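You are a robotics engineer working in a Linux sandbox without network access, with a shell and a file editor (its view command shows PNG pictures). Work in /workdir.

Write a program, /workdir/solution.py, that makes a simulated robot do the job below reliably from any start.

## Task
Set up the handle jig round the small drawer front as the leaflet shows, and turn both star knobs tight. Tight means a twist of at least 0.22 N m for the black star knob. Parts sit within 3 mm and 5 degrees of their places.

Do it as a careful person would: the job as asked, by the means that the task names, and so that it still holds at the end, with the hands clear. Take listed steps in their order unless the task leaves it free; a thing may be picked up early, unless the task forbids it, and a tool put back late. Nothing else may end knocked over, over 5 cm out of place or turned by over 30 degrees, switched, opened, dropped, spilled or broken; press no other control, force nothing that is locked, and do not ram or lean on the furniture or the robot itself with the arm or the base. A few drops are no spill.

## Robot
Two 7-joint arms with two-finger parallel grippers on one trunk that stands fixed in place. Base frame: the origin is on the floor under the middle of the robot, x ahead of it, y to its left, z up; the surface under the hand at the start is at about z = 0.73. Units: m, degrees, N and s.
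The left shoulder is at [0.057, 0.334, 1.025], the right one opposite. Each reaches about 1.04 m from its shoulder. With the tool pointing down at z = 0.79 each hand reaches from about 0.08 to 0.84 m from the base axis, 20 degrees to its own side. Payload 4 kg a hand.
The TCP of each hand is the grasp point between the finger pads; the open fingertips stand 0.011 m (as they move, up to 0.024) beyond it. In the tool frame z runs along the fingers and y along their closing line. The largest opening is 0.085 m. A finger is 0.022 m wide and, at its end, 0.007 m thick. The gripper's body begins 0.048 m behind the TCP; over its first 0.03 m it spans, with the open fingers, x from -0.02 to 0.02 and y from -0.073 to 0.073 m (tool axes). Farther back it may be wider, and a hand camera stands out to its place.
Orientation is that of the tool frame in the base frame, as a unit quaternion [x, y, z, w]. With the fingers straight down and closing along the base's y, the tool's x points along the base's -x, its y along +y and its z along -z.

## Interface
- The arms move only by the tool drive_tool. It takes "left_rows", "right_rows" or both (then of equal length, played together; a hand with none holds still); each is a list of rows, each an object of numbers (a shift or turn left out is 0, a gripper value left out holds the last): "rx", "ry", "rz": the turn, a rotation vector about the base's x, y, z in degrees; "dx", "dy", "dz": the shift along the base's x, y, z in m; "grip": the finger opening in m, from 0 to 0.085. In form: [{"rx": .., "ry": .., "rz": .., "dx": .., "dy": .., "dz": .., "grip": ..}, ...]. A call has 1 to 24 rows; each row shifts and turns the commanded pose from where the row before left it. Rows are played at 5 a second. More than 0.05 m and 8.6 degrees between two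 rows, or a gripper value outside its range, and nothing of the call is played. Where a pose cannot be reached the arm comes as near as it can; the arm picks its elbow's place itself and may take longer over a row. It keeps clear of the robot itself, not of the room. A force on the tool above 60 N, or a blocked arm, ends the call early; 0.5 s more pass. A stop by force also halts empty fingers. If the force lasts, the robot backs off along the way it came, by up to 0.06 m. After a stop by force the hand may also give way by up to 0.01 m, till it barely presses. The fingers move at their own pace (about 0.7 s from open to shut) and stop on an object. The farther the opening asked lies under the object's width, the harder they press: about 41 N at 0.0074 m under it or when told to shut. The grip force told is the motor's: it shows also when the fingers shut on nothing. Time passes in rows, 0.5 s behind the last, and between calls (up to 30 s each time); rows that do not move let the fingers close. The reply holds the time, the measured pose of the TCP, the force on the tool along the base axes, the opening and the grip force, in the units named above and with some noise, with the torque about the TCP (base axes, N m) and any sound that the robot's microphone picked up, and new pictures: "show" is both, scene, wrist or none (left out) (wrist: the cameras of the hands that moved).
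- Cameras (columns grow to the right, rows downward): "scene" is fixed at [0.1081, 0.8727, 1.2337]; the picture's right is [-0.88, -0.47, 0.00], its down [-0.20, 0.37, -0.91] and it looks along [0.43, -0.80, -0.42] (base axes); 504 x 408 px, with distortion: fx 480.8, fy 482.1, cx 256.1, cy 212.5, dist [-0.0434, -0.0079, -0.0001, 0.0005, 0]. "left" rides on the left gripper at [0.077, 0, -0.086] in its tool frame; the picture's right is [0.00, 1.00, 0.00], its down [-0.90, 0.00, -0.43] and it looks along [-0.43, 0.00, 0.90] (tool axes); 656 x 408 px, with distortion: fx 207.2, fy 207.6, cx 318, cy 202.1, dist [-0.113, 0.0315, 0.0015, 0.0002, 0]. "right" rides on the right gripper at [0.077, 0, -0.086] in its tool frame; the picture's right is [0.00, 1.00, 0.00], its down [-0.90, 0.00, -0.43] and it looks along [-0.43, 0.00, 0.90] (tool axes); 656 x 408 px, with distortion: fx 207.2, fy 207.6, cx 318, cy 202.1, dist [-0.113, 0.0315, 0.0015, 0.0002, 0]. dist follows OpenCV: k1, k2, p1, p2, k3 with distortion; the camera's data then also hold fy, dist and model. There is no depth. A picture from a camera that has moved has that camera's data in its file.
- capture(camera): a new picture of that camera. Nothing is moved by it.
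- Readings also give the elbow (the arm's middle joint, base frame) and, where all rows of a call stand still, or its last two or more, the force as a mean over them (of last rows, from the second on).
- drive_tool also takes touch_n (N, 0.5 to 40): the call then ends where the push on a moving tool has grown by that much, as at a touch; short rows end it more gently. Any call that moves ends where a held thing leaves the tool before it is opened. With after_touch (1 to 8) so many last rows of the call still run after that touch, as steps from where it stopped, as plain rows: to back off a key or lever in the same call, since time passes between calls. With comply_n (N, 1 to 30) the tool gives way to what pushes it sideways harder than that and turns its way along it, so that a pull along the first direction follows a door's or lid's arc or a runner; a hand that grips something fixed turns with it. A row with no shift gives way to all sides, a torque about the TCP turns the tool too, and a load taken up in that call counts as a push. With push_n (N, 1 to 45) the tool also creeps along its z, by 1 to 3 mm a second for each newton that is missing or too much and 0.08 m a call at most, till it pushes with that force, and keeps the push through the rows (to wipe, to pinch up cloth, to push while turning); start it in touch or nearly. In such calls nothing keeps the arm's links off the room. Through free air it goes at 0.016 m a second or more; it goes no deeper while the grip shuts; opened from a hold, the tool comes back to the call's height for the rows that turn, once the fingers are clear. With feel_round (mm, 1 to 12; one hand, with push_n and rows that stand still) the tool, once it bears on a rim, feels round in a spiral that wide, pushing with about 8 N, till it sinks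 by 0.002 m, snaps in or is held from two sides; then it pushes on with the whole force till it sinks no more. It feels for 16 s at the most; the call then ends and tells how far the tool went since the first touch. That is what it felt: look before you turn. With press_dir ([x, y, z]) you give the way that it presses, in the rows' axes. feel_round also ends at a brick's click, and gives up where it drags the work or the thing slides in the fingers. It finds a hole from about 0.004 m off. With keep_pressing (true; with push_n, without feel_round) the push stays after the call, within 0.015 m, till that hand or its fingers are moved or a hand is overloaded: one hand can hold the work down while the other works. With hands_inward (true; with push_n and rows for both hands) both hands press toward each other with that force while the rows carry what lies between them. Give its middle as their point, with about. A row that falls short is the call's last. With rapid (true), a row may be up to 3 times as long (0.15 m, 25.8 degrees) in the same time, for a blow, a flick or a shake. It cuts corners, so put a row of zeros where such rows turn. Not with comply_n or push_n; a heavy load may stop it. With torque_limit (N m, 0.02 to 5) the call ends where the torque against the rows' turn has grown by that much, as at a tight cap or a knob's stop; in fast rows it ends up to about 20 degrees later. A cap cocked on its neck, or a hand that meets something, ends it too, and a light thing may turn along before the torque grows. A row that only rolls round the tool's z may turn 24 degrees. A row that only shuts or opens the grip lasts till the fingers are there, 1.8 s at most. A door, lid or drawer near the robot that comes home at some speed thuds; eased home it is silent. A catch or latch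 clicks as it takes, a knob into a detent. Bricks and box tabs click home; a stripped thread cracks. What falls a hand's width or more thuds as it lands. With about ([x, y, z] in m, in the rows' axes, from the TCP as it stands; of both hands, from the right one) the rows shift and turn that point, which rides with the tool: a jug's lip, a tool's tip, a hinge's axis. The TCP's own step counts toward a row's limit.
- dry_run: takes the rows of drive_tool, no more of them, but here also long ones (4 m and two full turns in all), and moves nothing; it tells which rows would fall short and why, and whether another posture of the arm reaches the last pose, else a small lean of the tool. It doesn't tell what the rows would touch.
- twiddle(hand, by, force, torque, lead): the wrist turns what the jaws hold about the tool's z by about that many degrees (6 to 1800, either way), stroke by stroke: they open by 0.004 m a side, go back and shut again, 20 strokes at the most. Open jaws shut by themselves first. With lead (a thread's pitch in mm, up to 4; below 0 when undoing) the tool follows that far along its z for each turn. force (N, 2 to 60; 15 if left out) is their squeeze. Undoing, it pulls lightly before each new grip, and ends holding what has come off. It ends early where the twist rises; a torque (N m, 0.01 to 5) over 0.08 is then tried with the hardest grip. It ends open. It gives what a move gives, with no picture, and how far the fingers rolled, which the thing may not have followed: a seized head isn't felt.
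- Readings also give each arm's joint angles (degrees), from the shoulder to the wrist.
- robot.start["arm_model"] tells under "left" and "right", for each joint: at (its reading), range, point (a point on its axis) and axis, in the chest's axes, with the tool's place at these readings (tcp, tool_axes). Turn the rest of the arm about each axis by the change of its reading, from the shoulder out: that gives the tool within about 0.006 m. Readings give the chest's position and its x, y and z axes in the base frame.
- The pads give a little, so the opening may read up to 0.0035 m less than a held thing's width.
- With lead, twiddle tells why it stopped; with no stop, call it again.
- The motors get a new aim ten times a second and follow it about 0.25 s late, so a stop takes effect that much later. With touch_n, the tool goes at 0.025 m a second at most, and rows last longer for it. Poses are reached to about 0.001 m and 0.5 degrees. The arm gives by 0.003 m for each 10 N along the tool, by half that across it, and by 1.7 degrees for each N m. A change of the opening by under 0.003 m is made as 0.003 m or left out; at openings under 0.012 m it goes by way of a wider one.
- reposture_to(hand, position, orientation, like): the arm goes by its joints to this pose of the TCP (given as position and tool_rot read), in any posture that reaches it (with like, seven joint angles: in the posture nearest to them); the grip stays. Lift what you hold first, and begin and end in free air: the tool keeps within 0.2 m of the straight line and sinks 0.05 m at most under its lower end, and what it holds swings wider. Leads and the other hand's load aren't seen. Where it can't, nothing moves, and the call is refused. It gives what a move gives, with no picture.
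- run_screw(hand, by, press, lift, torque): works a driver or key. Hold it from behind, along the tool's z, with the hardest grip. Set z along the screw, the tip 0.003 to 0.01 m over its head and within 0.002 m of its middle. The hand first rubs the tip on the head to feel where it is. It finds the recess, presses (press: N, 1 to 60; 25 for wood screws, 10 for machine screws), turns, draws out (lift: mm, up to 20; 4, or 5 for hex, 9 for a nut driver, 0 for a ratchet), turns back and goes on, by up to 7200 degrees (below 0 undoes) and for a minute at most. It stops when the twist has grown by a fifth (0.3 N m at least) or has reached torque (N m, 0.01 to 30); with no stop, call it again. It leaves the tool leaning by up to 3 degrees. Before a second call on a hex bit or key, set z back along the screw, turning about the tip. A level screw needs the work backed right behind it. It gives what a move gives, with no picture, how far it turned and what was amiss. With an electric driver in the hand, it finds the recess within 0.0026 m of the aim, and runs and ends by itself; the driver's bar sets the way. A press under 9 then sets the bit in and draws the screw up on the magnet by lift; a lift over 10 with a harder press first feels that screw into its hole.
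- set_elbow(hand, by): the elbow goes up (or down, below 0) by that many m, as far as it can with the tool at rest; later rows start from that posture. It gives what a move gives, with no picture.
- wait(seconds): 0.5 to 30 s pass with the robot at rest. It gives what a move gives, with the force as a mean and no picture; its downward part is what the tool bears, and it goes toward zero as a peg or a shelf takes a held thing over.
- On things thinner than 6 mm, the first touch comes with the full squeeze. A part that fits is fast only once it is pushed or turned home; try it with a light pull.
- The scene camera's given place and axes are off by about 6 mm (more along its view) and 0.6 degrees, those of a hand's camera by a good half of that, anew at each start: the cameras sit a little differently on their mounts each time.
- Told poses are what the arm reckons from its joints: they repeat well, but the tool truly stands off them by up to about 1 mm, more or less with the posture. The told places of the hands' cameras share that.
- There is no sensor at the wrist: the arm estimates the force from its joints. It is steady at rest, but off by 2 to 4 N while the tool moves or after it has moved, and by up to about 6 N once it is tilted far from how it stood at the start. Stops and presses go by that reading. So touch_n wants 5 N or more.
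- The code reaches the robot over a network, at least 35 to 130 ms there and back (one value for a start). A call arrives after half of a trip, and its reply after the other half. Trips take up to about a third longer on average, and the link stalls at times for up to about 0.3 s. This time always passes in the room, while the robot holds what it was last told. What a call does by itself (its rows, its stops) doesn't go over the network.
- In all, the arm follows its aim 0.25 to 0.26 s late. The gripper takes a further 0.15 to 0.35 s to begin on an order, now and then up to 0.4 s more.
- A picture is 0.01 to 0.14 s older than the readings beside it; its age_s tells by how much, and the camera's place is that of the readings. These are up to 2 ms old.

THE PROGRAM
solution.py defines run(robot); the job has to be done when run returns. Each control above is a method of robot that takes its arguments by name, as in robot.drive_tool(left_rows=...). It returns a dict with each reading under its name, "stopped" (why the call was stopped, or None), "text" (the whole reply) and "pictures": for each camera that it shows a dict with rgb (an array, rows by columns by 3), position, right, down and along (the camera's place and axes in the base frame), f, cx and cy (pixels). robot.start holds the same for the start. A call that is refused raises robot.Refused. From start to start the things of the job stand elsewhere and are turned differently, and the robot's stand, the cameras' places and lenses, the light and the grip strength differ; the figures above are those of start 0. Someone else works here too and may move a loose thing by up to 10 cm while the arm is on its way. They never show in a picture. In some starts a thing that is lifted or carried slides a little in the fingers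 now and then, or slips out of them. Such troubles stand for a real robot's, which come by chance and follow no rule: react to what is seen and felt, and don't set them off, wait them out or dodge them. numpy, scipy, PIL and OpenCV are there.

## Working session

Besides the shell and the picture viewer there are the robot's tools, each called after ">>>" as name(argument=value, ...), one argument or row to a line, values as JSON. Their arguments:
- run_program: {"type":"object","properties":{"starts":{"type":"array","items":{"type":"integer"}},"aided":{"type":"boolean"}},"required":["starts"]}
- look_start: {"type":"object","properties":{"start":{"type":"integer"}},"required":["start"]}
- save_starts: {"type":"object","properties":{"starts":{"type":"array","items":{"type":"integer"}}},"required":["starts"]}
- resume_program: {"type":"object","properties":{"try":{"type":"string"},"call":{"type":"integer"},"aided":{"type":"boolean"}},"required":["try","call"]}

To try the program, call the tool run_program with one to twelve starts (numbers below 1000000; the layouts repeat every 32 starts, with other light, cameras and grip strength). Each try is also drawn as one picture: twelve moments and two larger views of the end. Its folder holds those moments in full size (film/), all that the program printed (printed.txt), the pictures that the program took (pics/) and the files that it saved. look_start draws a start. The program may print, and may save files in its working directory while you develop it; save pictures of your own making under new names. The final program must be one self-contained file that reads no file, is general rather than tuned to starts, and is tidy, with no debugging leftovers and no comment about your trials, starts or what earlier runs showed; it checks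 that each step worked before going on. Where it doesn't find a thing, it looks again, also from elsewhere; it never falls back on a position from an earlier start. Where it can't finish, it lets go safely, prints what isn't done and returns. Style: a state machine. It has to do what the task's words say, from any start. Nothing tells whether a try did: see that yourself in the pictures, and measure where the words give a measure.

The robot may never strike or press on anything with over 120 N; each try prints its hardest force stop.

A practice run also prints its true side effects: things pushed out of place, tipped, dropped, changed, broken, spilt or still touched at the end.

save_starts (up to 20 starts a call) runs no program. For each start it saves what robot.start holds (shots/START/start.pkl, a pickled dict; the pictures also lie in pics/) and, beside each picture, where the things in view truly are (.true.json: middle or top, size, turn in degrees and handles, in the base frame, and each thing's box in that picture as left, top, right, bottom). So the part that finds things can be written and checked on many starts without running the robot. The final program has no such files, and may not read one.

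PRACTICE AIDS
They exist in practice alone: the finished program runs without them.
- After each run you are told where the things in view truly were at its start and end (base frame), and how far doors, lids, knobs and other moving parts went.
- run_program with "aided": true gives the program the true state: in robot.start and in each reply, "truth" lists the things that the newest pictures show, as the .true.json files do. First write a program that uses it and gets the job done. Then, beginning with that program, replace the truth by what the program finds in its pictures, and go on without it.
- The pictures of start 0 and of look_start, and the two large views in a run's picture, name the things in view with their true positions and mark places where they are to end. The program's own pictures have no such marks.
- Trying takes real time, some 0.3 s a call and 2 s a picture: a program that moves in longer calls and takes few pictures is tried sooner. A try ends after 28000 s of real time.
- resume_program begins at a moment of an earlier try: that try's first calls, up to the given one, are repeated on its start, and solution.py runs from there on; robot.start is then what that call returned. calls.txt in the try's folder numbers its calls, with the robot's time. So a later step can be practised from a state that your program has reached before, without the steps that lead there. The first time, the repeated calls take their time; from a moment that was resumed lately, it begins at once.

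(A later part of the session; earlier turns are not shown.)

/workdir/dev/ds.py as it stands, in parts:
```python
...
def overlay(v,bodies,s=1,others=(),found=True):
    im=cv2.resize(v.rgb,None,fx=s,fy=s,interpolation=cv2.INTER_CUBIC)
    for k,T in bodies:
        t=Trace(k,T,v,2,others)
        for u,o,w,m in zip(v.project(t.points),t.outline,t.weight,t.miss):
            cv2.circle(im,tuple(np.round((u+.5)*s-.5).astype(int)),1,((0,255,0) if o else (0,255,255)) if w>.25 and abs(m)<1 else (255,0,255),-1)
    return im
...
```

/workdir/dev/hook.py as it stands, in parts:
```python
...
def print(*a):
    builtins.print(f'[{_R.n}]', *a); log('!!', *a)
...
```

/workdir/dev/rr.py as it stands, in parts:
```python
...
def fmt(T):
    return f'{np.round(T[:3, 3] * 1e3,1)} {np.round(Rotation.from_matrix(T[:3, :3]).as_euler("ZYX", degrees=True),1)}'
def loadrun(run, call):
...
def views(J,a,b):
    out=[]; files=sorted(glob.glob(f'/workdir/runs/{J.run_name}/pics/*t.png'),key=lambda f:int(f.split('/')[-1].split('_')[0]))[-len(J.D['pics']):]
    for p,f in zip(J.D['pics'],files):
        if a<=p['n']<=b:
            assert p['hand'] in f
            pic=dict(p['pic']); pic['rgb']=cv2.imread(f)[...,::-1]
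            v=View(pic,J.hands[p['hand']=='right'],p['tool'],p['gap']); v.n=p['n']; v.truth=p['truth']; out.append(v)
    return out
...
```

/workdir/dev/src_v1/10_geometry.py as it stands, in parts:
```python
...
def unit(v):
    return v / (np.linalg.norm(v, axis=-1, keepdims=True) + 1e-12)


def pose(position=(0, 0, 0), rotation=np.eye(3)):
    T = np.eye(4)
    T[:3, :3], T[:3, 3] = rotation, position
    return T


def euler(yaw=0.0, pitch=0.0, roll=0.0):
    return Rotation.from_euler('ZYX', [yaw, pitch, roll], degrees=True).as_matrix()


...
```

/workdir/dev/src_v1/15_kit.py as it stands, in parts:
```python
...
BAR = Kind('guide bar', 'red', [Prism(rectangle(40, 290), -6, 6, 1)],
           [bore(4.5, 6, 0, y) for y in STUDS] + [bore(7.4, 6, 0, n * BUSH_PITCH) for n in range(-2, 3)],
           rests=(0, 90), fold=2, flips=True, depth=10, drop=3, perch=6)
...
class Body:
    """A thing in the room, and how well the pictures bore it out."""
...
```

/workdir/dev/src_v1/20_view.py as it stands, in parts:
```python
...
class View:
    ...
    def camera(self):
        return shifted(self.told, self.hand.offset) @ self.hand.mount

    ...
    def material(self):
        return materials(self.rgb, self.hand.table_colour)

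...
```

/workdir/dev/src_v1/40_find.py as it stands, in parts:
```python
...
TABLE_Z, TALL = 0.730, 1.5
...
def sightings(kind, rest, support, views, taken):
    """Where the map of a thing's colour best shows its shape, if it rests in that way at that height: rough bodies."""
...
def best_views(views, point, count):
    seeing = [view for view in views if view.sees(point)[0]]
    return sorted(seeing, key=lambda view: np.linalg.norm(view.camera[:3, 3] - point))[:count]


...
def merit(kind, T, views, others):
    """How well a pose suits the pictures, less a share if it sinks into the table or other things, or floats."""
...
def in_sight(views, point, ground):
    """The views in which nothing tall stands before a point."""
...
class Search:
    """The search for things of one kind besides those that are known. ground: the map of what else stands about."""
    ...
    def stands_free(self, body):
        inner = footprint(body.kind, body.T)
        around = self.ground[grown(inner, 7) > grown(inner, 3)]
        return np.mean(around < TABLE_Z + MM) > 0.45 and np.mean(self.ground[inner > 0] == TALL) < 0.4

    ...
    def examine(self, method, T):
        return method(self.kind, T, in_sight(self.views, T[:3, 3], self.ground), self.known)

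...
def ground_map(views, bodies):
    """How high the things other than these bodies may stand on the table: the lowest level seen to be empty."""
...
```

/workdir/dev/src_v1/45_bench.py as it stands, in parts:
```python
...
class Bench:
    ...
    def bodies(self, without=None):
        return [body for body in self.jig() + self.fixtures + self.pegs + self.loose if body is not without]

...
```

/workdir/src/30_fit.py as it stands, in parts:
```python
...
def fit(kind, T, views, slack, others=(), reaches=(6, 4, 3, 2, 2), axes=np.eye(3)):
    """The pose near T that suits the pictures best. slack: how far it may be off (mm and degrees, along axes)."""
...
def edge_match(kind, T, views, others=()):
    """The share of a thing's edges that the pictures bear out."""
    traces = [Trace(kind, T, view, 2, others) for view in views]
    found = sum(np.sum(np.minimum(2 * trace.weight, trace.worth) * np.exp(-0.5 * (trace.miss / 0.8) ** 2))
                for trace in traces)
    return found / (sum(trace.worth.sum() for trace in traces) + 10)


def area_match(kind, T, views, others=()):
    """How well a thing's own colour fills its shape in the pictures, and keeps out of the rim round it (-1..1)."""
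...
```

>>> run_program(
  starts=[106,112,113,114,115,116,117,118,119,120,121,122],
  aided=true,
)

```text
start 106: the program ran to its end; ended at 1845 s after 827 calls; force stops 0; side effects: none; picture: runs/048_start106/film.png
truly, at the start (base frame, m): brass dog middle [0.437, 0.37, 0.747], turned 60.0 degrees; brass dog middle [0.453, 0.457, 0.747], turned -109.0 degrees; brass dog middle [0.879, 0.305, 0.747], turned 90.0 degrees; brass dog middle [0.443, 0.28, 0.747], turned 128.0 degrees; silver drill bush middle [0.476, 0.22, 0.741], turned -171.0 degrees; silver drill bush middle [0.49, 0.051, 0.741], turned -23.0 degrees; black drill bush middle [0.654, 0.247, 0.741], turned 38.0 degrees; small drawer front middle [0.467, -0.247, 0.739], turned 100.0 degrees; dowelled fence middle [0.716, -0.326, 0.746], turned -10.0 degrees; red guide bar middle [0.721, 0.057, 0.746], turned -90.0 degrees; spacer block middle [0.67, -0.222, 0.739], turned -85.0 degrees; thick washer middle [0.735, 0.355, 0.766], turned -90.0 degrees; spacer block middle [0.825, -0.236, 0.739], turned -166.0 degrees; thick washer middle [0.735, 0.295, 0.766], turned -90.0 degrees; black star knob middle [0.736, -0.149, 0.74], turned 97.0 degrees; black star knob middle [0.753, -0.265, 0.74], turned 82.0 degrees
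truly, at the end (base frame, m): brass dog middle [0.629, 0.115, 0.753], turned 30.0 degrees; brass dog middle [0.629, 0.005, 0.753], turned -157.0 degrees; silver drill bush middle [0.591, 0.125, 0.785], turned -178.0 degrees; silver drill bush middle [0.591, -0.004, 0.785], turned -44.0 degrees; black drill bush middle [0.591, 0.061, 0.785], turned 13.0 degrees; small drawer front middle [0.589, 0.06, 0.763], turned 89.0 degrees; dowelled fence middle [0.551, 0.061, 0.756], turned 90.0 degrees; red guide bar middle [0.591, 0.061, 0.779], turned -90.0 degrees; thick washer middle [0.59, -0.065, 0.786], turned -119.0 degrees; black star knob middle [0.59, 0.185, 0.799], turned 139.0 degrees; black star knob middle [0.59, -0.065, 0.799], turned 78.0 degrees; brass knob middle [0.51, 0.485, 0.753], turned 90.0 degrees; dark drawer middle [0.53, 0.553, 0.774], turned -90.0 degrees; brass knob middle [0.56, 0.485, 0.753], turned 90.0 degrees; brass knob middle [0.61, 0.485, 0.753], turned 90.0 degrees; pale drawer middle [0.62, 0.553, 0.774], turned -90.0 degrees
[163] The brass dog was not held as it should be.
[281] The brass dog has been moved to where there is more room.
[314] The brass dog did not go in.
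[321] The brass dog did not go in.
[326] The brass dog did not go in.
[331] The brass dog was not held as it should be.
[569] The silver bush was not held as it should be.
[827] The jig is set up and both knobs are tight.
827 calls, 263 pics, 1274s

start 112: the program ran to its end; ended at 1111 s after 425 calls; force stops 0; side effects: none; picture: runs/048_start112/film.png
truly, at the start (base frame, m): brass dog middle [0.898, 0.333, 0.747], turned 174.0 degrees; brass dog middle [0.487, 0.291, 0.747], turned -67.0 degrees; brass dog middle [0.587, 0.423, 0.747], turned -122.0 degrees; brass dog middle [0.812, 0.407, 0.747], turned -82.0 degrees; silver drill bush middle [0.494, 0.246, 0.741], turned -112.0 degrees; silver drill bush middle [0.455, 0.208, 0.741], turned -17.0 degrees; black drill bush middle [0.76, 0.413, 0.741], turned 43.0 degrees; small drawer front middle [0.524, -0.193, 0.739], turned -91.0 degrees; dowelled fence middle [0.41, -0.083, 0.746], turned -119.0 degrees; red guide bar middle [0.712, 0.093, 0.746], turned 95.0 degrees; spacer block middle [0.497, 0.015, 0.739], turned -87.0 degrees; thick washer middle [0.735, 0.355, 0.766], turned -90.0 degrees; spacer block middle [0.71, -0.323, 0.739], turned 34.0 degrees; thick washer middle [0.735, 0.295, 0.766], turned -90.0 degrees; black star knob middle [0.669, -0.135, 0.74], turned 56.0 degrees; black star knob middle [0.761, -0.244, 0.74], turned 109.0 degrees
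truly, at the end (base frame, m): brass dog middle [0.629, 0.115, 0.753], turned -152.0 degrees; brass dog middle [0.629, 0.005, 0.753], turned -117.0 degrees; silver drill bush middle [0.591, -0.005, 0.785], turned -138.0 degrees; silver drill bush middle [0.591, 0.123, 0.785], turned -24.0 degrees; black drill bush middle [0.591, 0.059, 0.785], turned 14.0 degrees; small drawer front middle [0.59, 0.06, 0.763], turned -90.0 degrees; dowelled fence middle [0.551, 0.06, 0.756], turned -90.0 degrees; red guide bar middle [0.591, 0.059, 0.779], turned 90.0 degrees; spacer block middle [0.591, 0.185, 0.763], turned 0.0 degrees; spacer block middle [0.59, -0.065, 0.763], turned 90.0 degrees; thick washer middle [0.59, -0.065, 0.786], turned -120.0 degrees; black star knob middle [0.59, -0.065, 0.799], turned 11.0 degrees; black star knob middle [0.59, 0.185, 0.799], turned -137.0 degrees; brass knob middle [0.51, 0.485, 0.753], turned 90.0 degrees; dark drawer middle [0.53, 0.553, 0.774], turned -90.0 degrees; brass knob middle [0.56, 0.485, 0.753], turned 90.0 degrees
[425] The jig is set up and both knobs are tight.
425 calls, 127 pics, 833s

start 113: the program ran to its end; ended at 1159 s after 447 calls; force stops 0; side effects: none; picture: runs/048_start113/film.png
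truly, at the start (base frame, m): brass dog middle [0.344, 0.079, 0.747], turned 97.0 degrees; brass dog middle [0.393, 0.102, 0.747], turned 134.0 degrees; brass dog middle [0.464, 0.415, 0.747], turned -58.0 degrees; brass dog middle [0.414, 0.408, 0.747], turned 16.0 degrees; silver drill bush middle [0.487, 0.348, 0.741], turned -126.0 degrees; silver drill bush middle [0.525, 0.257, 0.741], turned 29.0 degrees; black drill bush middle [0.738, 0.421, 0.741], turned 170.0 degrees; small drawer front middle [0.532, -0.212, 0.739], turned -88.0 degrees; dowelled fence middle [0.749, -0.344, 0.746], turned -41.0 degrees; red guide bar middle [0.725, 0.06, 0.746], turned -90.0 degrees; spacer block middle [0.442, -0.009, 0.739], turned -142.0 degrees; thick washer middle [0.735, 0.355, 0.766], turned -90.0 degrees; spacer block middle [0.691, -0.22, 0.739], turned 3.0 degrees; thick washer middle [0.735, 0.295, 0.766], turned -90.0 degrees; black star knob middle [0.707, -0.153, 0.74], turned 76.0 degrees; black star knob middle [0.786, -0.226, 0.74], turned 88.0 degrees
truly, at the end (base frame, m): brass dog middle [0.629, 0.005, 0.753], turned 69.0 degrees; brass dog middle [0.629, 0.115, 0.753], turned -89.0 degrees; silver drill bush middle [0.591, 0.124, 0.785], turned -147.0 degrees; silver drill bush middle [0.591, -0.004, 0.785], turned -159.0 degrees; black drill bush middle [0.591, 0.06, 0.785], turned 135.0 degrees; small drawer front middle [0.59, 0.06, 0.763], turned -90.0 degrees; dowelled fence middle [0.551, 0.06, 0.756], turned -90.0 degrees; red guide bar middle [0.59, 0.06, 0.779], turned -90.0 degrees; spacer block middle [0.591, -0.066, 0.763], turned -90.0 degrees; thick washer middle [0.591, -0.065, 0.786], turned -123.0 degrees; spacer block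 middle [0.59, 0.186, 0.763], turned 0.0 degrees; black star knob middle [0.59, -0.065, 0.799], turned 85.0 degrees; black star knob middle [0.59, 0.185, 0.799], turned 156.0 degrees; brass knob middle [0.51, 0.485, 0.753], turned 90.0 degrees; dark drawer middle [0.53, 0.553, 0.774], turned -90.0 degrees; brass knob middle [0.56, 0.485, 0.753], turned 90.0 degrees
[447] The jig is set up and both knobs are tight.
447 calls, 127 pics, 863s

start 114: the program ran to its end; ended at 1346 s after 538 calls; force stops 0; side effects: none; picture: runs/048_start114/film.png
truly, at the start (base frame, m): brass dog middle [0.485, 0.108, 0.747], turned 69.0 degrees; brass dog middle [0.507, 0.017, 0.747], turned 106.0 degrees; brass dog middle [0.681, 0.373, 0.747], turned 111.0 degrees; brass dog middle [0.727, 0.381, 0.747], turned 17.0 degrees; silver drill bush middle [0.702, 0.186, 0.741], turned -163.0 degrees; silver drill bush middle [0.537, 0.103, 0.741], turned -23.0 degrees; black drill bush middle [0.874, 0.277, 0.741], turned -143.0 degrees; small drawer front middle [0.484, -0.283, 0.739], turned -8.0 degrees; dowelled fence middle [0.563, -0.414, 0.746], turned -38.0 degrees; red guide bar middle [0.775, 0.01, 0.746], turned -90.0 degrees; spacer block middle [0.713, -0.218, 0.739], turned -56.0 degrees; thick washer middle [0.785, 0.305, 0.766], turned -90.0 degrees; spacer block middle [0.503, -0.173, 0.739], turned 81.0 degrees; thick washer middle [0.785, 0.245, 0.766], turned -90.0 degrees; black star knob middle [0.776, -0.172, 0.74], turned -178.0 degrees; black star knob middle [0.77, -0.355, 0.74], turned 114.0 degrees
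truly, at the end (base frame, m): brass dog middle [0.679, 0.065, 0.753], turned 73.0 degrees; brass dog middle [0.679, -0.045, 0.753], turned -64.0 degrees; silver drill bush middle [0.64, 0.073, 0.785], turned 180.0 degrees; silver drill bush middle [0.641, -0.054, 0.785], turned -35.0 degrees; black drill bush middle [0.641, 0.01, 0.785], turned -164.0 degrees; small drawer front middle [0.641, 0.009, 0.763], turned 90.0 degrees; dowelled fence middle [0.601, 0.01, 0.756], turned -90.0 degrees; red guide bar middle [0.64, 0.01, 0.779], turned -90.0 degrees; spacer block middle [0.64, 0.134, 0.763], turned 0.0 degrees; spacer block middle [0.641, -0.114, 0.763], turned 90.0 degrees; thick washer middle [0.64, -0.114, 0.786], turned -131.0 degrees; black star knob middle [0.64, 0.135, 0.799], turned -136.0 degrees; black star knob middle [0.64, -0.115, 0.799], turned 81.0 degrees; brass knob middle [0.56, 0.435, 0.753], turned 90.0 degrees; dark drawer middle [0.58, 0.503, 0.774], turned -90.0 degrees; brass knob middle [0.61, 0.435, 0.753], turned 90.0 degrees
[106] Things round the brass dog are not where they were.
[538] The jig is set up and both knobs are tight.
538 calls, 171 pics, 1043s

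start 115: the program ran to its end; ended at 1765 s after 785 calls; force stops 0; side effects: none; picture: runs/048_start115/film.png
truly, at the start (base frame, m): brass dog middle [0.408, 0.201, 0.747], turned -97.0 degrees; brass dog middle [0.465, 0.029, 0.747], turned 169.0 degrees; brass dog middle [0.808, 0.293, 0.747], turned -42.0 degrees; brass dog middle [0.445, -0.045, 0.747], turned 169.0 degrees; silver drill bush middle [0.504, 0.22, 0.741], turned 1.0 degrees; silver drill bush middle [0.501, 0.186, 0.741], turned 162.0 degrees; black drill bush middle [0.817, 0.35, 0.741], turned 151.0 degrees; small drawer front middle [0.462, -0.223, 0.739], turned 48.0 degrees; dowelled fence middle [0.603, -0.21, 0.749], turned -90.0 degrees; red guide bar middle [0.731, 0.093, 0.746], turned -89.0 degrees; spacer block middle [0.869, -0.281, 0.739], turned -106.0 degrees; thick washer middle [0.735, 0.355, 0.766], turned -90.0 degrees; spacer block middle [0.651, -0.147, 0.739], turned 90.0 degrees; thick washer middle [0.735, 0.295, 0.766], turned -90.0 degrees; black star knob middle [0.75, -0.172, 0.74], turned -38.0 degrees; black star knob middle [0.759, -0.288, 0.74], turned 114.0 degrees
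truly, at the end (base frame, m): brass dog middle [0.629, 0.005, 0.753], turned 155.0 degrees; brass dog middle [0.629, 0.115, 0.753], turned -174.0 degrees; silver drill bush middle [0.591, -0.004, 0.785], turned 155.0 degrees; silver drill bush middle [0.591, 0.124, 0.785], turned 162.0 degrees; black drill bush middle [0.591, 0.06, 0.785], turned 129.0 degrees; small drawer front middle [0.591, 0.059, 0.763], turned 90.0 degrees; dowelled fence middle [0.551, 0.06, 0.756], turned -90.0 degrees; red guide bar middle [0.591, 0.06, 0.779], turned -90.0 degrees; spacer block middle [0.591, 0.185, 0.763], turned 0.0 degrees; thick washer middle [0.59, -0.065, 0.786], turned -133.0 degrees; spacer block middle [0.591, -0.064, 0.763], turned -180.0 degrees; black star knob middle [0.59, 0.185, 0.799], turned 81.0 degrees; black star knob middle [0.59, -0.065, 0.799], turned 80.0 degrees; brass knob middle [0.51, 0.485, 0.753], turned 90.0 degrees; dark drawer middle [0.53, 0.553, 0.774], turned -90.0 degrees; brass knob middle [0.56, 0.485, 0.753], turned 90.0 degrees
[110] The brass dog was not held as it should be.
[309] The fingers did not close on the drawer front.
[480] The guide bar was not held as it should be.
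[785] The jig is set up and both knobs are tight.
785 calls, 253 pics, 1243s

start 116: the program ran to its end; ended at 1589 s after 704 calls; force stops 0; side effects: none; picture: runs/048_start116/film.png
truly, at the start (base frame, m): brass dog middle [0.906, 0.306, 0.747], turned 179.0 degrees; brass dog middle [0.397, 0.157, 0.747], turned 134.0 degrees; brass dog middle [0.639, 0.146, 0.74], turned 28.0 degrees; brass dog middle [0.482, 0.161, 0.747], turned 98.0 degrees; silver drill bush middle [0.679, 0.353, 0.74], turned -160.0 degrees; silver drill bush middle [0.571, 0.304, 0.741], turned -122.0 degrees; black drill bush middle [0.572, 0.146, 0.741], turned 60.0 degrees; small drawer front middle [0.454, -0.309, 0.739], turned 43.0 degrees; dowelled fence middle [0.665, -0.432, 0.746], turned 175.0 degrees; red guide bar middle [0.447, -0.066, 0.736], turned -96.0 degrees; spacer block middle [0.737, -0.182, 0.739], turned -64.0 degrees; thick washer middle [0.735, 0.255, 0.766], turned -90.0 degrees; spacer block middle [0.837, -0.325, 0.739], turned -26.0 degrees; thick washer middle [0.735, 0.195, 0.766], turned -90.0 degrees; black star knob middle [0.724, -0.27, 0.74], turned 67.0 degrees; black star knob middle [0.684, -0.34, 0.74], turned 78.0 degrees
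truly, at the end (base frame, m): brass dog middle [0.629, -0.095, 0.753], turned 122.0 degrees; brass dog middle [0.629, 0.015, 0.753], turned 128.0 degrees; silver drill bush middle [0.59, -0.105, 0.785], turned -94.0 degrees; silver drill bush middle [0.591, 0.024, 0.785], turned -143.0 degrees; black drill bush middle [0.59, -0.04, 0.785], turned 48.0 degrees; small drawer front middle [0.59, -0.04, 0.763], turned 90.0 degrees; dowelled fence middle [0.551, -0.04, 0.756], turned -90.0 degrees; red guide bar middle [0.59, -0.041, 0.779], turned -90.0 degrees; spacer block middle [0.59, -0.164, 0.763], turned -90.0 degrees; spacer block middle [0.591, 0.085, 0.763], turned 0.0 degrees; black star knob middle [0.59, -0.165, 0.799], turned 81.0 degrees; black star knob middle [0.59, 0.085, 0.799], turned 80.0 degrees; brass knob middle [0.51, 0.385, 0.753], turned 90.0 degrees; dark drawer middle [0.53, 0.453, 0.774], turned -90.0 degrees; pale drawer middle [0.53, 0.545, 0.774], turned -90.0 degrees; pale drawer middle [0.62, 0.453, 0.774], turned -90.0 degrees
[196] Things round the fence are not where they were.
[390] The guide bar was not held as it should be.
[557] The silver bush has been moved to where there is more room.
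[704] The jig is set up and both knobs are tight.
704 calls, 219 pics, 1144s

start 117: the program ran to its end; ended at 1122 s after 429 calls; force stops 0; side effects: none; picture: runs/048_start117/film.png
truly, at the start (base frame, m): brass dog middle [0.46, 0.276, 0.747], turned -4.0 degrees; brass dog middle [0.822, 0.202, 0.747], turned 20.0 degrees; brass dog middle [0.428, 0.017, 0.747], turned -44.0 degrees; brass dog middle [0.792, 0.276, 0.747], turned 70.0 degrees; silver drill bush middle [0.68, 0.128, 0.741], turned 90.0 degrees; silver drill bush middle [0.49, -0.031, 0.741], turned 63.0 degrees; black drill bush middle [0.469, 0.224, 0.741], turned -176.0 degrees; small drawer front middle [0.388, -0.332, 0.739], turned -175.0 degrees; dowelled fence middle [0.378, -0.097, 0.746], turned 51.0 degrees; red guide bar middle [0.725, -0.04, 0.746], turned -90.0 degrees; spacer block middle [0.841, -0.399, 0.739], turned -34.0 degrees; thick washer middle [0.735, 0.255, 0.766], turned -90.0 degrees; spacer block middle [0.485, -0.257, 0.739], turned -47.0 degrees; thick washer middle [0.735, 0.195, 0.766], turned -90.0 degrees; black star knob middle [0.681, -0.298, 0.74], turned 114.0 degrees; black star knob middle [0.672, -0.371, 0.74], turned 70.0 degrees
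truly, at the end (base frame, m): brass dog middle [0.628, 0.015, 0.753], turned -26.0 degrees; brass dog middle [0.629, -0.095, 0.753], turned 34.0 degrees; silver drill bush middle [0.59, 0.024, 0.785], turned 75.0 degrees; silver drill bush middle [0.591, -0.104, 0.785], turned 66.0 degrees; black drill bush middle [0.59, -0.04, 0.785], turned 158.0 degrees; small drawer front middle [0.59, -0.041, 0.763], turned -90.0 degrees; dowelled fence middle [0.551, -0.04, 0.756], turned 90.0 degrees; red guide bar middle [0.59, -0.04, 0.779], turned -90.0 degrees; spacer block middle [0.589, 0.086, 0.763], turned 90.0 degrees; thick washer middle [0.59, -0.165, 0.786], turned -125.0 degrees; spacer block middle [0.59, -0.164, 0.763], turned 0.0 degrees; black star knob middle [0.59, -0.165, 0.799], turned 81.0 degrees; black star knob middle [0.59, 0.085, 0.799], turned 81.0 degrees; brass knob middle [0.51, 0.385, 0.753], turned 90.0 degrees; dark drawer middle [0.53, 0.453, 0.774], turned -90.0 degrees; brass knob middle [0.56, 0.385, 0.753], turned 90.0 degrees
[429] The jig is set up and both knobs are tight.
429 calls, 130 pics, 818s

start 118: the program ran to its end; ended at 1143 s after 436 calls; force stops 0; side effects: none; picture: runs/048_start118/film.png
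truly, at the start (base frame, m): brass dog middle [0.515, 0.363, 0.747], turned -66.0 degrees; brass dog middle [0.697, 0.379, 0.747], turned -28.0 degrees; brass dog middle [0.895, 0.337, 0.747], turned 145.0 degrees; brass dog middle [0.443, 0.355, 0.747], turned 46.0 degrees; silver drill bush middle [0.794, 0.257, 0.741], turned 38.0 degrees; silver drill bush middle [0.452, 0.041, 0.741], turned 9.0 degrees; black drill bush middle [0.439, 0.228, 0.741], turned -101.0 degrees; small drawer front middle [0.521, -0.284, 0.739], turned -89.0 degrees; dowelled fence middle [0.603, -0.26, 0.749], turned -90.0 degrees; red guide bar middle [0.725, 0.01, 0.746], turned -90.0 degrees; spacer block middle [0.461, -0.022, 0.739], turned -154.0 degrees; thick washer middle [0.735, 0.305, 0.766], turned -90.0 degrees; spacer block middle [0.345, -0.247, 0.739], turned -52.0 degrees; thick washer middle [0.735, 0.245, 0.766], turned -90.0 degrees; black star knob middle [0.665, -0.273, 0.74], turned 60.0 degrees; black star knob middle [0.826, -0.283, 0.74], turned 66.0 degrees
truly, at the end (base frame, m): brass dog middle [0.629, 0.065, 0.753], turned -51.0 degrees; brass dog middle [0.629, -0.045, 0.753], turned 16.0 degrees; silver drill bush middle [0.591, -0.055, 0.785], turned 13.0 degrees; silver drill bush middle [0.591, 0.073, 0.785], turned -3.0 degrees; black drill bush middle [0.591, 0.009, 0.785], turned -124.0 degrees; small drawer front middle [0.59, 0.009, 0.763], turned -90.0 degrees; dowelled fence middle [0.551, 0.01, 0.756], turned -90.0 degrees; red guide bar middle [0.591, 0.01, 0.779], turned -90.0 degrees; spacer block middle [0.59, -0.114, 0.763], turned -180.0 degrees; thick washer middle [0.59, -0.114, 0.786], turned -135.0 degrees; spacer block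 middle [0.591, 0.134, 0.763], turned 180.0 degrees; black star knob middle [0.59, -0.115, 0.799], turned 81.0 degrees; black star knob middle [0.59, 0.135, 0.799], turned 78.0 degrees; brass knob middle [0.51, 0.435, 0.753], turned 90.0 degrees; dark drawer middle [0.53, 0.503, 0.774], turned -90.0 degrees; brass knob middle [0.61, 0.435, 0.753], turned 90.0 degrees
[436] The jig is set up and both knobs are tight.
436 calls, 128 pics, 821s

start 119: the program ran to its end; ended at 1566 s after 650 calls; force stops 0; side effects: none; picture: runs/048_start119/film.png
truly, at the start (base frame, m): brass dog middle [0.478, 0.081, 0.747], turned 58.0 degrees; brass dog middle [0.66, 0.21, 0.747], turned 146.0 degrees; brass dog middle [0.709, 0.387, 0.747], turned 11.0 degrees; brass dog middle [0.607, 0.345, 0.747], turned -68.0 degrees; silver drill bush middle [0.597, 0.202, 0.741], turned -106.0 degrees; silver drill bush middle [0.492, 0.187, 0.741], turned -100.0 degrees; black drill bush middle [0.49, 0.373, 0.741], turned 50.0 degrees; small drawer front middle [0.43, -0.281, 0.739], turned 30.0 degrees; dowelled fence middle [0.603, -0.26, 0.749], turned -90.0 degrees; red guide bar middle [0.725, 0.01, 0.746], turned -90.0 degrees; spacer block middle [0.795, -0.261, 0.739], turned 127.0 degrees; thick washer middle [0.735, 0.305, 0.766], turned -90.0 degrees; spacer block middle [0.644, -0.401, 0.739], turned -172.0 degrees; thick washer middle [0.735, 0.245, 0.766], turned -90.0 degrees; black star knob middle [0.688, -0.217, 0.74], turned 101.0 degrees; black star knob middle [0.782, -0.19, 0.74], turned 115.0 degrees
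truly, at the end (base frame, m): brass dog middle [0.629, 0.065, 0.753], turned 40.0 degrees; brass dog middle [0.629, -0.044, 0.753], turned -112.0 degrees; silver drill bush middle [0.591, -0.055, 0.785], turned -133.0 degrees; silver drill bush middle [0.591, 0.074, 0.785], turned -110.0 degrees; black drill bush middle [0.591, 0.01, 0.785], turned 21.0 degrees; small drawer front middle [0.59, 0.01, 0.763], turned 89.0 degrees; dowelled fence middle [0.551, 0.01, 0.756], turned -90.0 degrees; red guide bar middle [0.591, 0.01, 0.779], turned -90.0 degrees; spacer block middle [0.591, 0.135, 0.763], turned -180.0 degrees; thick washer middle [0.589, -0.114, 0.786], turned -130.0 degrees; spacer block middle [0.591, -0.114, 0.763], turned -90.0 degrees; black star knob middle [0.59, -0.115, 0.799], turned 83.0 degrees; black star knob middle [0.59, 0.135, 0.799], turned -134.0 degrees; brass knob middle [0.51, 0.435, 0.753], turned 90.0 degrees; dark drawer middle [0.53, 0.503, 0.774], turned -90.0 degrees; brass knob middle [0.56, 0.435, 0.753], turned 90.0 degrees
[112] The fingers did not close on the brass dog.
[374] The guide bar was not held as it should be.
[650] The jig is set up and both knobs are tight.
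650 calls, 214 pics, 1135s

start 120: the program ran to its end; ended at 1093 s after 428 calls; force stops 0; side effects: none; picture: runs/048_start120/film.png
truly, at the start (base frame, m): brass dog middle [0.483, -0.025, 0.747], turned 14.0 degrees; brass dog middle [0.422, -0.012, 0.747], turned -17.0 degrees; brass dog middle [0.539, 0.322, 0.747], turned -105.0 degrees; brass dog middle [0.835, 0.226, 0.747], turned 166.0 degrees; silver drill bush middle [0.496, 0.295, 0.741], turned -1.0 degrees; silver drill bush middle [0.731, 0.296, 0.741], turned -164.0 degrees; black drill bush middle [0.478, 0.155, 0.741], turned 7.0 degrees; small drawer front middle [0.518, -0.321, 0.739], turned -87.0 degrees; dowelled fence middle [0.603, -0.31, 0.749], turned -90.0 degrees; red guide bar middle [0.725, 0.0, 0.746], turned 99.0 degrees; spacer block middle [0.408, -0.288, 0.739], turned 79.0 degrees; thick washer middle [0.735, 0.255, 0.766], turned -90.0 degrees; spacer block middle [0.463, -0.084, 0.739], turned 33.0 degrees; thick washer middle [0.735, 0.195, 0.766], turned -90.0 degrees; black star knob middle [0.709, -0.234, 0.74], turned 130.0 degrees; black star knob middle [0.737, -0.335, 0.74], turned 63.0 degrees
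truly, at the end (base frame, m): brass dog middle [0.629, 0.015, 0.753], turned 10.0 degrees; brass dog middle [0.629, -0.094, 0.753], turned -35.0 degrees; silver drill bush middle [0.59, 0.024, 0.785], turned -26.0 degrees; silver drill bush middle [0.59, -0.103, 0.785], turned 161.0 degrees; black drill bush middle [0.59, -0.04, 0.785], turned -4.0 degrees; small drawer front middle [0.59, -0.04, 0.763], turned -90.0 degrees; dowelled fence middle [0.551, -0.04, 0.756], turned -90.0 degrees; red guide bar middle [0.59, -0.04, 0.779], turned 90.0 degrees; spacer block middle [0.59, 0.084, 0.763], turned 0.0 degrees; thick washer middle [0.591, -0.165, 0.786], turned -106.0 degrees; spacer block middle [0.59, -0.164, 0.763], turned -1.0 degrees; black star knob middle [0.59, -0.165, 0.799], turned 81.0 degrees; black star knob middle [0.59, 0.085, 0.799], turned -140.0 degrees; brass knob middle [0.51, 0.385, 0.753], turned 90.0 degrees; dark drawer middle [0.53, 0.453, 0.774], turned -90.0 degrees; pale drawer middle [0.53, 0.545, 0.774], turned -90.0 degrees
[428] The jig is set up and both knobs are tight.
428 calls, 127 pics, 797s

start 121: the program ran to its end; ended at 1546 s after 674 calls; force stops 0; side effects: none; picture: runs/048_start121/film.png
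truly, at the start (base frame, m): brass dog middle [0.748, 0.182, 0.747], turned 170.0 degrees; brass dog middle [0.469, 0.283, 0.747], turned 83.0 degrees; brass dog middle [0.34, 0.326, 0.747], turned -148.0 degrees; brass dog middle [0.733, 0.349, 0.747], turned 131.0 degrees; silver drill bush middle [0.438, 0.102, 0.741], turned -146.0 degrees; silver drill bush middle [0.604, 0.352, 0.741], turned 37.0 degrees; black drill bush middle [0.486, 0.05, 0.741], turned 129.0 degrees; small drawer front middle [0.372, -0.245, 0.739], turned 68.0 degrees; dowelled fence middle [0.641, -0.389, 0.746], turned 32.0 degrees; red guide bar middle [0.725, 0.01, 0.746], turned -90.0 degrees; spacer block middle [0.471, -0.031, 0.739], turned 112.0 degrees; thick washer middle [0.735, 0.305, 0.766], turned -90.0 degrees; spacer block middle [0.667, -0.212, 0.739], turned -135.0 degrees; thick washer middle [0.735, 0.245, 0.766], turned -90.0 degrees; black star knob middle [0.742, -0.188, 0.74], turned 83.0 degrees; black star knob middle [0.729, -0.247, 0.74], turned -6.0 degrees
truly, at the end (base frame, m): brass dog middle [0.629, 0.065, 0.753], turned 71.0 degrees; brass dog middle [0.629, -0.045, 0.753], turned 93.0 degrees; silver drill bush middle [0.59, 0.073, 0.785], turned -134.0 degrees; silver drill bush middle [0.59, -0.055, 0.785], turned -6.0 degrees; black drill bush middle [0.589, 0.01, 0.785], turned 120.0 degrees; small drawer front middle [0.59, 0.01, 0.763], turned 90.0 degrees; dowelled fence middle [0.551, 0.01, 0.756], turned 90.0 degrees; red guide bar middle [0.59, 0.01, 0.779], turned -90.0 degrees; spacer block middle [0.591, 0.134, 0.763], turned -180.0 degrees; thick washer middle [0.59, -0.115, 0.786], turned -122.0 degrees; spacer block middle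 [0.59, -0.116, 0.763], turned -90.0 degrees; black star knob middle [0.59, 0.135, 0.799], turned 150.0 degrees; black star knob middle [0.59, -0.115, 0.799], turned 8.0 degrees; brass knob middle [0.51, 0.435, 0.753], turned 90.0 degrees; dark drawer middle [0.53, 0.503, 0.774], turned -90.0 degrees; brass knob middle [0.56, 0.435, 0.753], turned 90.0 degrees
[134] The brass dog was not held as it should be.
[283] The brass dog did not stay where it was set down.
[674] The jig is set up and both knobs are tight.
674 calls, 219 pics, 1118s

start 122: the program ran to its end; ended at 799 s after 459 calls; force stops 0; side effects: none; picture: runs/048_start122/film.png
truly, at the start (base frame, m): brass dog middle [0.433, 0.156, 0.747], turned 115.0 degrees; brass dog middle [0.522, 0.42, 0.747], turned 26.0 degrees; brass dog middle [0.626, 0.226, 0.747], turned -123.0 degrees; brass dog middle [0.452, 0.113, 0.747], turned -5.0 degrees; silver drill bush middle [0.605, 0.418, 0.741], turned 52.0 degrees; silver drill bush middle [0.804, 0.338, 0.741], turned 62.0 degrees; black drill bush middle [0.722, 0.409, 0.741], turned -68.0 degrees; small drawer front middle [0.509, -0.227, 0.739], turned -76.0 degrees; dowelled fence middle [0.402, -0.044, 0.746], turned -72.0 degrees; red guide bar middle [0.725, 0.06, 0.746], turned -90.0 degrees; spacer block middle [0.772, -0.335, 0.739], turned -115.0 degrees; thick washer middle [0.735, 0.355, 0.766], turned -90.0 degrees; spacer block middle [0.702, -0.225, 0.739], turned 34.0 degrees; thick washer middle [0.735, 0.295, 0.766], turned -90.0 degrees; black star knob middle [0.683, -0.145, 0.74], turned 60.0 degrees; black star knob middle [0.799, -0.271, 0.74], turned 101.0 degrees
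truly, at the end (base frame, m): brass dog middle [0.59, 0.156, 0.753], turned 118.0 degrees; brass dog middle [0.629, 0.005, 0.753], turned -9.0 degrees; brass dog middle [0.59, -0.036, 0.753], turned -142.0 degrees; brass dog middle [0.629, 0.115, 0.753], turned -4.0 degrees; silver drill bush middle [0.605, 0.418, 0.741], turned 52.0 degrees; silver drill bush middle [0.804, 0.338, 0.741], turned 62.0 degrees; black drill bush middle [0.722, 0.409, 0.741], turned -68.0 degrees; small drawer front middle [0.59, 0.059, 0.763], turned -91.0 degrees; dowelled fence middle [0.551, 0.06, 0.756], turned -90.0 degrees; red guide bar middle [0.678, 0.062, 0.75], turned -90.0 degrees; spacer block middle [0.591, 0.186, 0.763], turned -90.0 degrees; thick washer middle [0.735, 0.355, 0.766], turned -90.0 degrees; spacer block middle [0.59, -0.064, 0.763], turned 0.0 degrees; thick washer middle [0.735, 0.295, 0.766], turned -90.0 degrees; black star knob middle [0.683, -0.145, 0.74], turned 60.0 degrees; black star knob middle [0.799, -0.271, 0.74], turned 101.0 degrees
[262] The guide bar was not held as it should be.
[362] No guide bar is to be seen.
[459] No guide bar is to be seen.
459 calls, 166 pics, 754s
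```

```bash
cd /workdir; python dev/t22.py 048; grep -n "INJECTED" runs/048*/log.txt; cat dev/t9.py; cat > dev/t23.py <<'E'
exec(open('/workdir/dev/rr.py').read())
J=loadrun('048_start122',362); V=views(J,262,362)
tr=[t for v in V if v.truth for t in v.truth if 'guide bar' in t['name']][-1]; print(tr)
P=np.array(tr['centre']); B=best_views(V,P,9)
cv2.imwrite('/workdir/v/o.png',np.vstack([np.hstack([v.rgb[...,::-1] for v in B[i:i+3]]) for i in (0,3,6)]))
E
python dev/t23.py
```

```text
brass dog 51 felt 5 l(-1.7,-0.6) l(3.7,0.7) l(2.3,1.3) l(-0.4,1.2) l(-1.9,-0.3)
fence 12 felt 1 l(0.7,2.0)
drawer front 12 felt 0 
spacer block 24 felt 3 r(1.9,-1.0) r(-1.5,-1.5) r(2.5,-0.9)
guide bar 11 felt 0 
silver bush 22 felt 1 r(0.0,0.0)
black bush 11 felt 0 
washer 22 felt 1 l(1.9,1.6)
star knob 22 felt 0 
runs/048_start115/log.txt:717:!! INJECTED guide bar [732.1  95.4 782.9]
runs/048_start116/log.txt:598:!! INJECTED guide bar [534.3 -50.4 822.8]
runs/048_start119/log.txt:584:!! INJECTED guide bar [725.7  15.2 794. ]
runs/048_start122/log.txt:442:!! INJECTED guide bar [589.4  64.2 831.9]
exec(open('/workdir/dev/rr.py').read())
def resurvey(run,a,show=True):
    J=loadrun(run,a); fx=J.bench.fixtures if J.bench else []; end=[k[0] for k in J.D['states'] if k[0]>a and k[1]=='choose'][0]; J=loadrun(run,end); V=views(J,a,end)
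    J.bench.fixtures=fx; t=time.time(); J.bench.survey(V); dt=time.time()-t
    truth={}
    for v in V:
        for x in v.truth or []: truth[x['name'],tuple(x['centre'])]=x
    rep=[]
    for b in J.bench.loose:
        c=[x for x in truth.values() if KINDS.get(x['name']) is b.kind] or [dict(centre=np.zeros(3),tilt=0)]; x=min(c,key=lambda x:np.linalg.norm(x['centre']-b.position))
        e=(b.position-x['centre'])*1e3; tilt=angle_between(b.T[:3,2],UP)
        if np.linalg.norm(e)>4.5 or abs(e[2])>1.2 or b.score<0.55 or abs(tilt-x['tilt'])>3: rep.append(f'{b.kind.name} {b.score:.2f} err {e.round(1)} tilt {tilt:.0f}/{x["tilt"]}')
    print(run,a,f'{dt:.0f}s','missing',[k.name for k in KINDS.values() if J.bench.missing(k)],[f.kind.name[-5:] for f in J.bench.fixtures],rep)
    if a==2 and FENCE in [b.kind for b in J.bench.loose]:
        b=J.bench; f=[x for x in b.loose if x.kind is FENCE][0]
        if f.position[2]>0.748: resurvey2(J,V)
    return J,V
def resurvey2(J,V):
    J.bench.survey(V); print('   again:',[(round(x.score,2),fmt(x.T)) for x in J.bench.loose if x.kind is FENCE])
if __name__=='__main__' and len(sys.argv)>1:
    for run,a in eval(sys.argv[1]): resurvey(run,a)
{'name': 'red guide bar', 'centre': [0.678, 0.062, 0.75], 'size': [0.29, 0.04, 0.012], 'yaw': -90.0, 'tilt': 90, 'foot_top_z': [0.73, 0.77]}
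```

View /workdir/v/o.png

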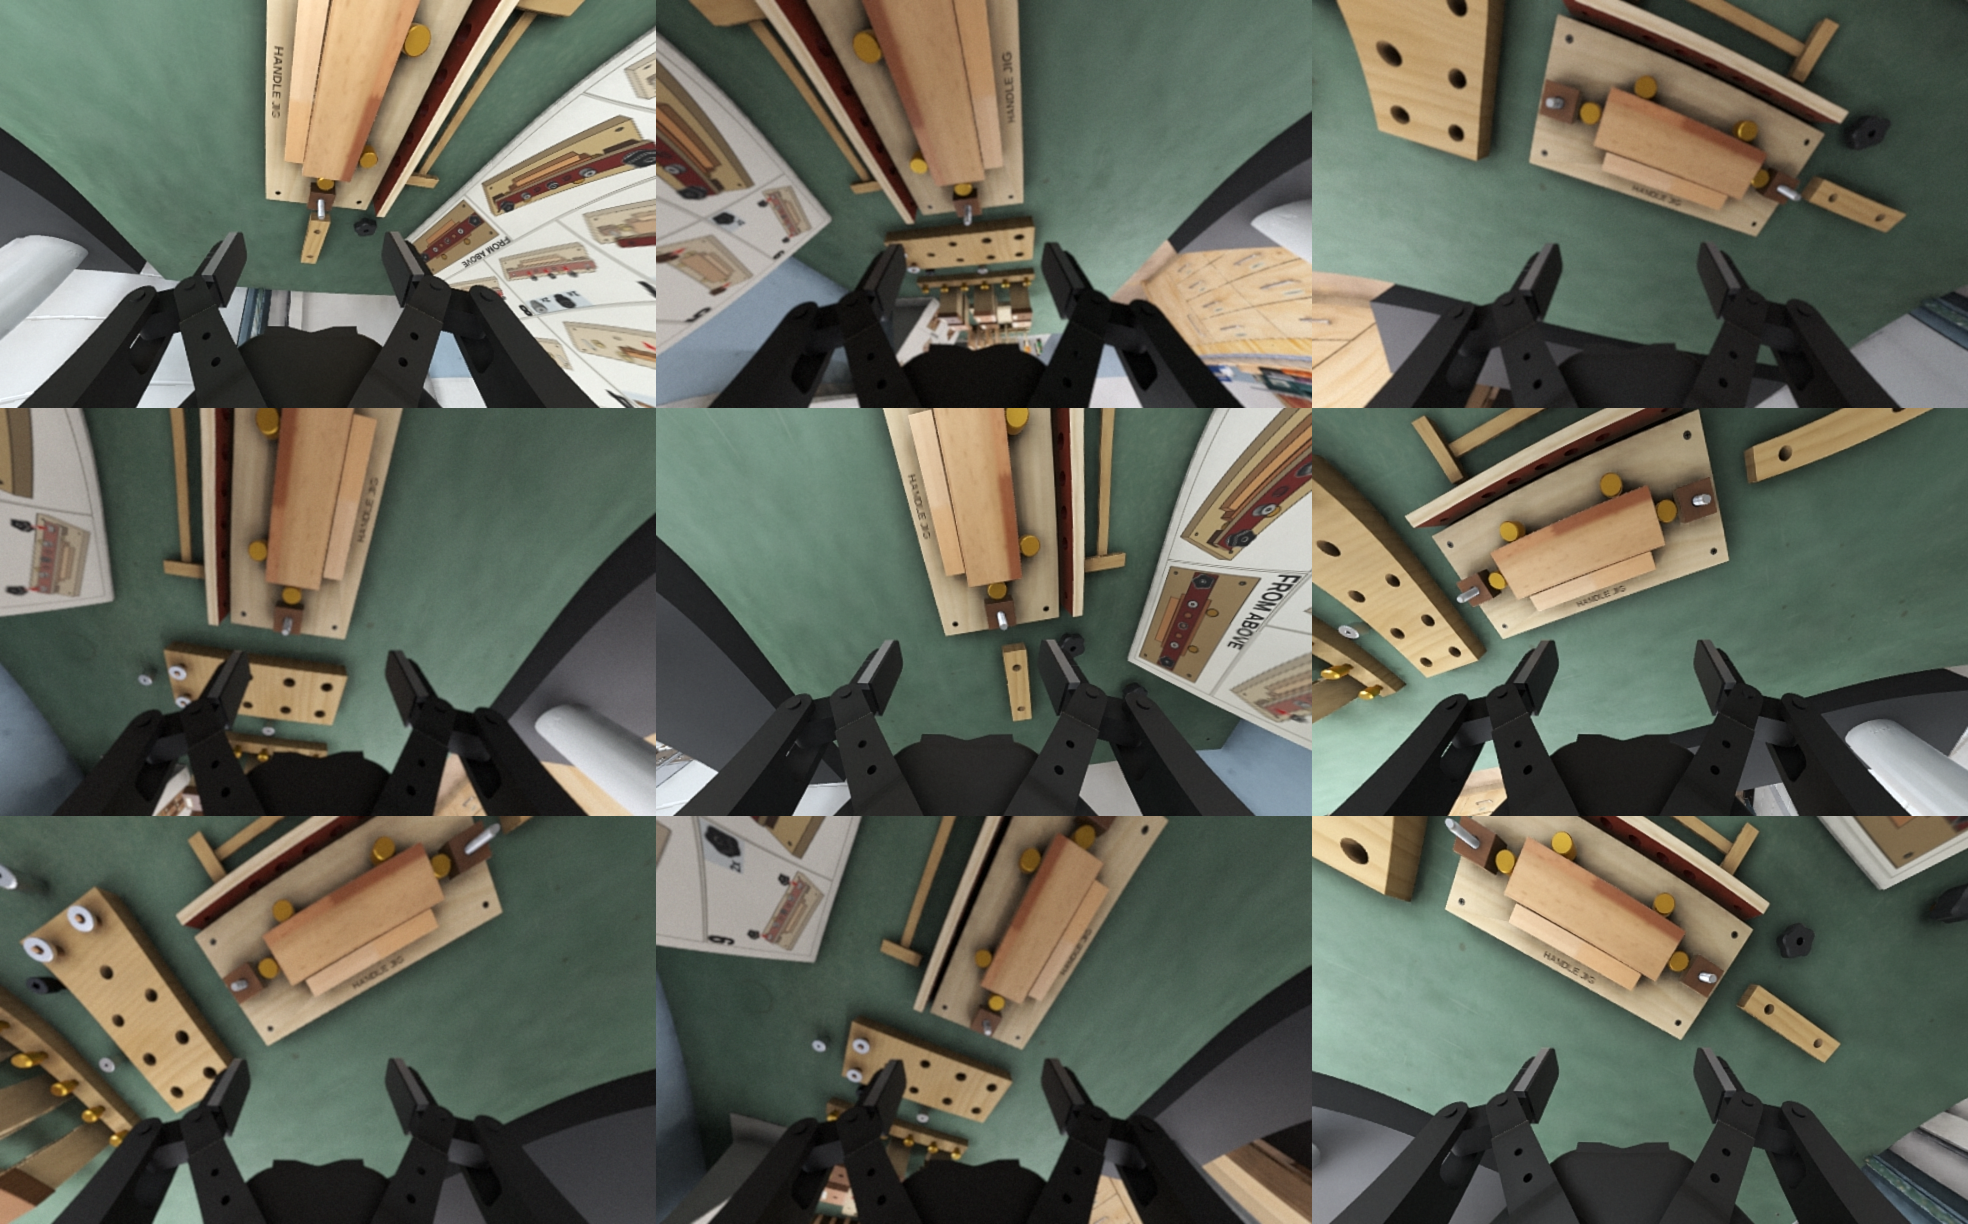

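```bash
cd /workdir; cat > dev/t24.py <<'E'
exec(open('/workdir/dev/rr.py').read())
J=loadrun('048_start122',362); V=views(J,262,362); b=J.bench
b.loose=[]
ground=ground_map(V,b.bodies())
S=Search(BAR,V,b.bodies(),ground)
Tt=pose([0.678,0.062,0.75],euler(0,90))
vs=best_views(in_sight(V,Tt[:3,3],ground),Tt[:3,3],6)
T=fit(BAR,Tt,vs,[8,8,1.5,1,1,15],b.bodies()); print('true',fmt(T),edge_match(BAR,T,vs,b.bodies()),area_match(BAR,T,vs,b.bodies()),merit(BAR,T,vs,b.bodies()), S.stands_free(Body(BAR,T)))
for v in vs: print(v.n, round(abs(unit(v.camera[:3,3]-T[:3,3])@T[:3,2]),2), round(edge_match(BAR,T,[v],b.bodies()),2), round(area_match(BAR,T,[v],b.bodies()),2))
for rest in (0,90):
  for sup in (0,0.006,0.024):
    for r in islice(sightings(BAR,rest,TABLE_Z+sup,V,S.taken),4):
        x=S.examine(identify,r.T)
        print(rest,sup,round(float(r.score),2),fmt(r.T),S.stands_free(r),'->',round(x.score,2),fmt(x.T))
cv2.imwrite('/workdir/v/o.png',np.vstack([np.hstack([overlay(v,[(BAR,T)],1,b.bodies())[...,::-1] for v in vs[i:i+3]]) for i in (0,3)]+[np.hstack([cv2.cvtColor(v.material['red'],cv2.COLOR_GRAY2BGR) for v in vs[3:6]])]))
E
python dev/t24.py
```

```text
true [678.8  61.9 750.9] [ 3.4 84.9  3. ] 0.4796805708867466 0.1442270846288231 0.3790445250093695 True
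359 0.44 0.5 0.17
342 0.47 0.47 0.17
331 0.21 0.38 0.09
335 0.33 0.4 0.12
354 0.32 0.36 0.11
350 0.23 0.45 0.14
0 0 0.16 [680.  62. 736.] [177.   0.   0.] True -> 0.0 [680.  62. 736.] [177.   0.   0.]
0 0 0.12 [870. -44. 736.] [159.   0.   0.] False -> 0.0 [870. -44. 736.] [159.   0.   0.]
0 0.006 0.15 [678.  62. 742.] [174.   0.   0.] True -> 0.0 [678.  62. 742.] [174.   0.   0.]
0 0.006 0.13 [866. -42. 742.] [159.   0.   0.] False -> 0.0 [866. -42. 742.] [159.   0.   0.]
0 0.024 0.16 [844. -46. 760.] [162.   0.   0.] False -> 0.0 [844. -46. 760.] [162.   0.   0.]
0 0.024 0.14 [668.  60. 760.] [6. 0. 0.] True -> 0.08 [667.9  59.3 759.3] [ 6.2  0.  -0. ]
90 0 0.41 [668.  60. 750.] [ 0. 90.  0.] True -> 0.41 [677.2  62.3 750. ] [ 0.3 90.   0. ]
90 0 0.19 [848. -34. 750.] [162.  90.   0.] False -> 0.0 [848. -34. 750.] [162.  90.   0.]
90 0 0.19 [668. -92. 750.] [ 0. 90.  0.] True -> 0.28 [678.  -79.9 750. ] [154.3  90.  153.8]
90 0 0.18 [668. 214. 750.] [ 0. 90.  0.] True -> 0.04 [676.6 230.8 750. ] [-91.6  90.  -91.7]
90 0.006 0.39 [664.  62. 756.] [ 0. 90.  0.] True -> 0.41 [677.2  62.3 750. ] [ 0.2 90.   0. ]
90 0.006 0.19 [844. -32. 756.] [162.  90.   0.] False -> 0.0 [844. -32. 756.] [162.  90.   0.]
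90 0.006 0.19 [ 808. -184.  756.] [171.  90.   0.] False -> 0.14 [ 818.5 -188.7  750. ] [-85.7  90.  104.7]
90 0.006 0.18 [664. -90. 756.] [ 0. 90.  0.] True -> 0.26 [676.6 -79.3 753. ] [-95.   90.  -94.9]
90 0.024 0.32 [656.  70. 774.] [ 0. 90.  0.] True -> 0.2 [666.   69.3 772.1] [173.1  90.  172.8]
90 0.024 0.23 [ 810. -112.  774.] [171.  90.   0.] False -> 0.0 [ 810. -112.  774.] [171.  90.   0.]
90 0.024 0.16 [656. -82. 774.] [ 0. 90.  0.] True -> 0.2 [665.6 -80.2 770.8] [-88.6  87.6 -87. ]
90 0.024 0.15 [ 808. -212.  774.] [ 0. 90.  0.] False -> 0.0 [ 808. -212.  774.] [ 0. 90.  0.]<sys>:0: UserWarning: Gimbal lock detected. Setting third angle to zero since it is not possible to uniquely determine all angles.
```

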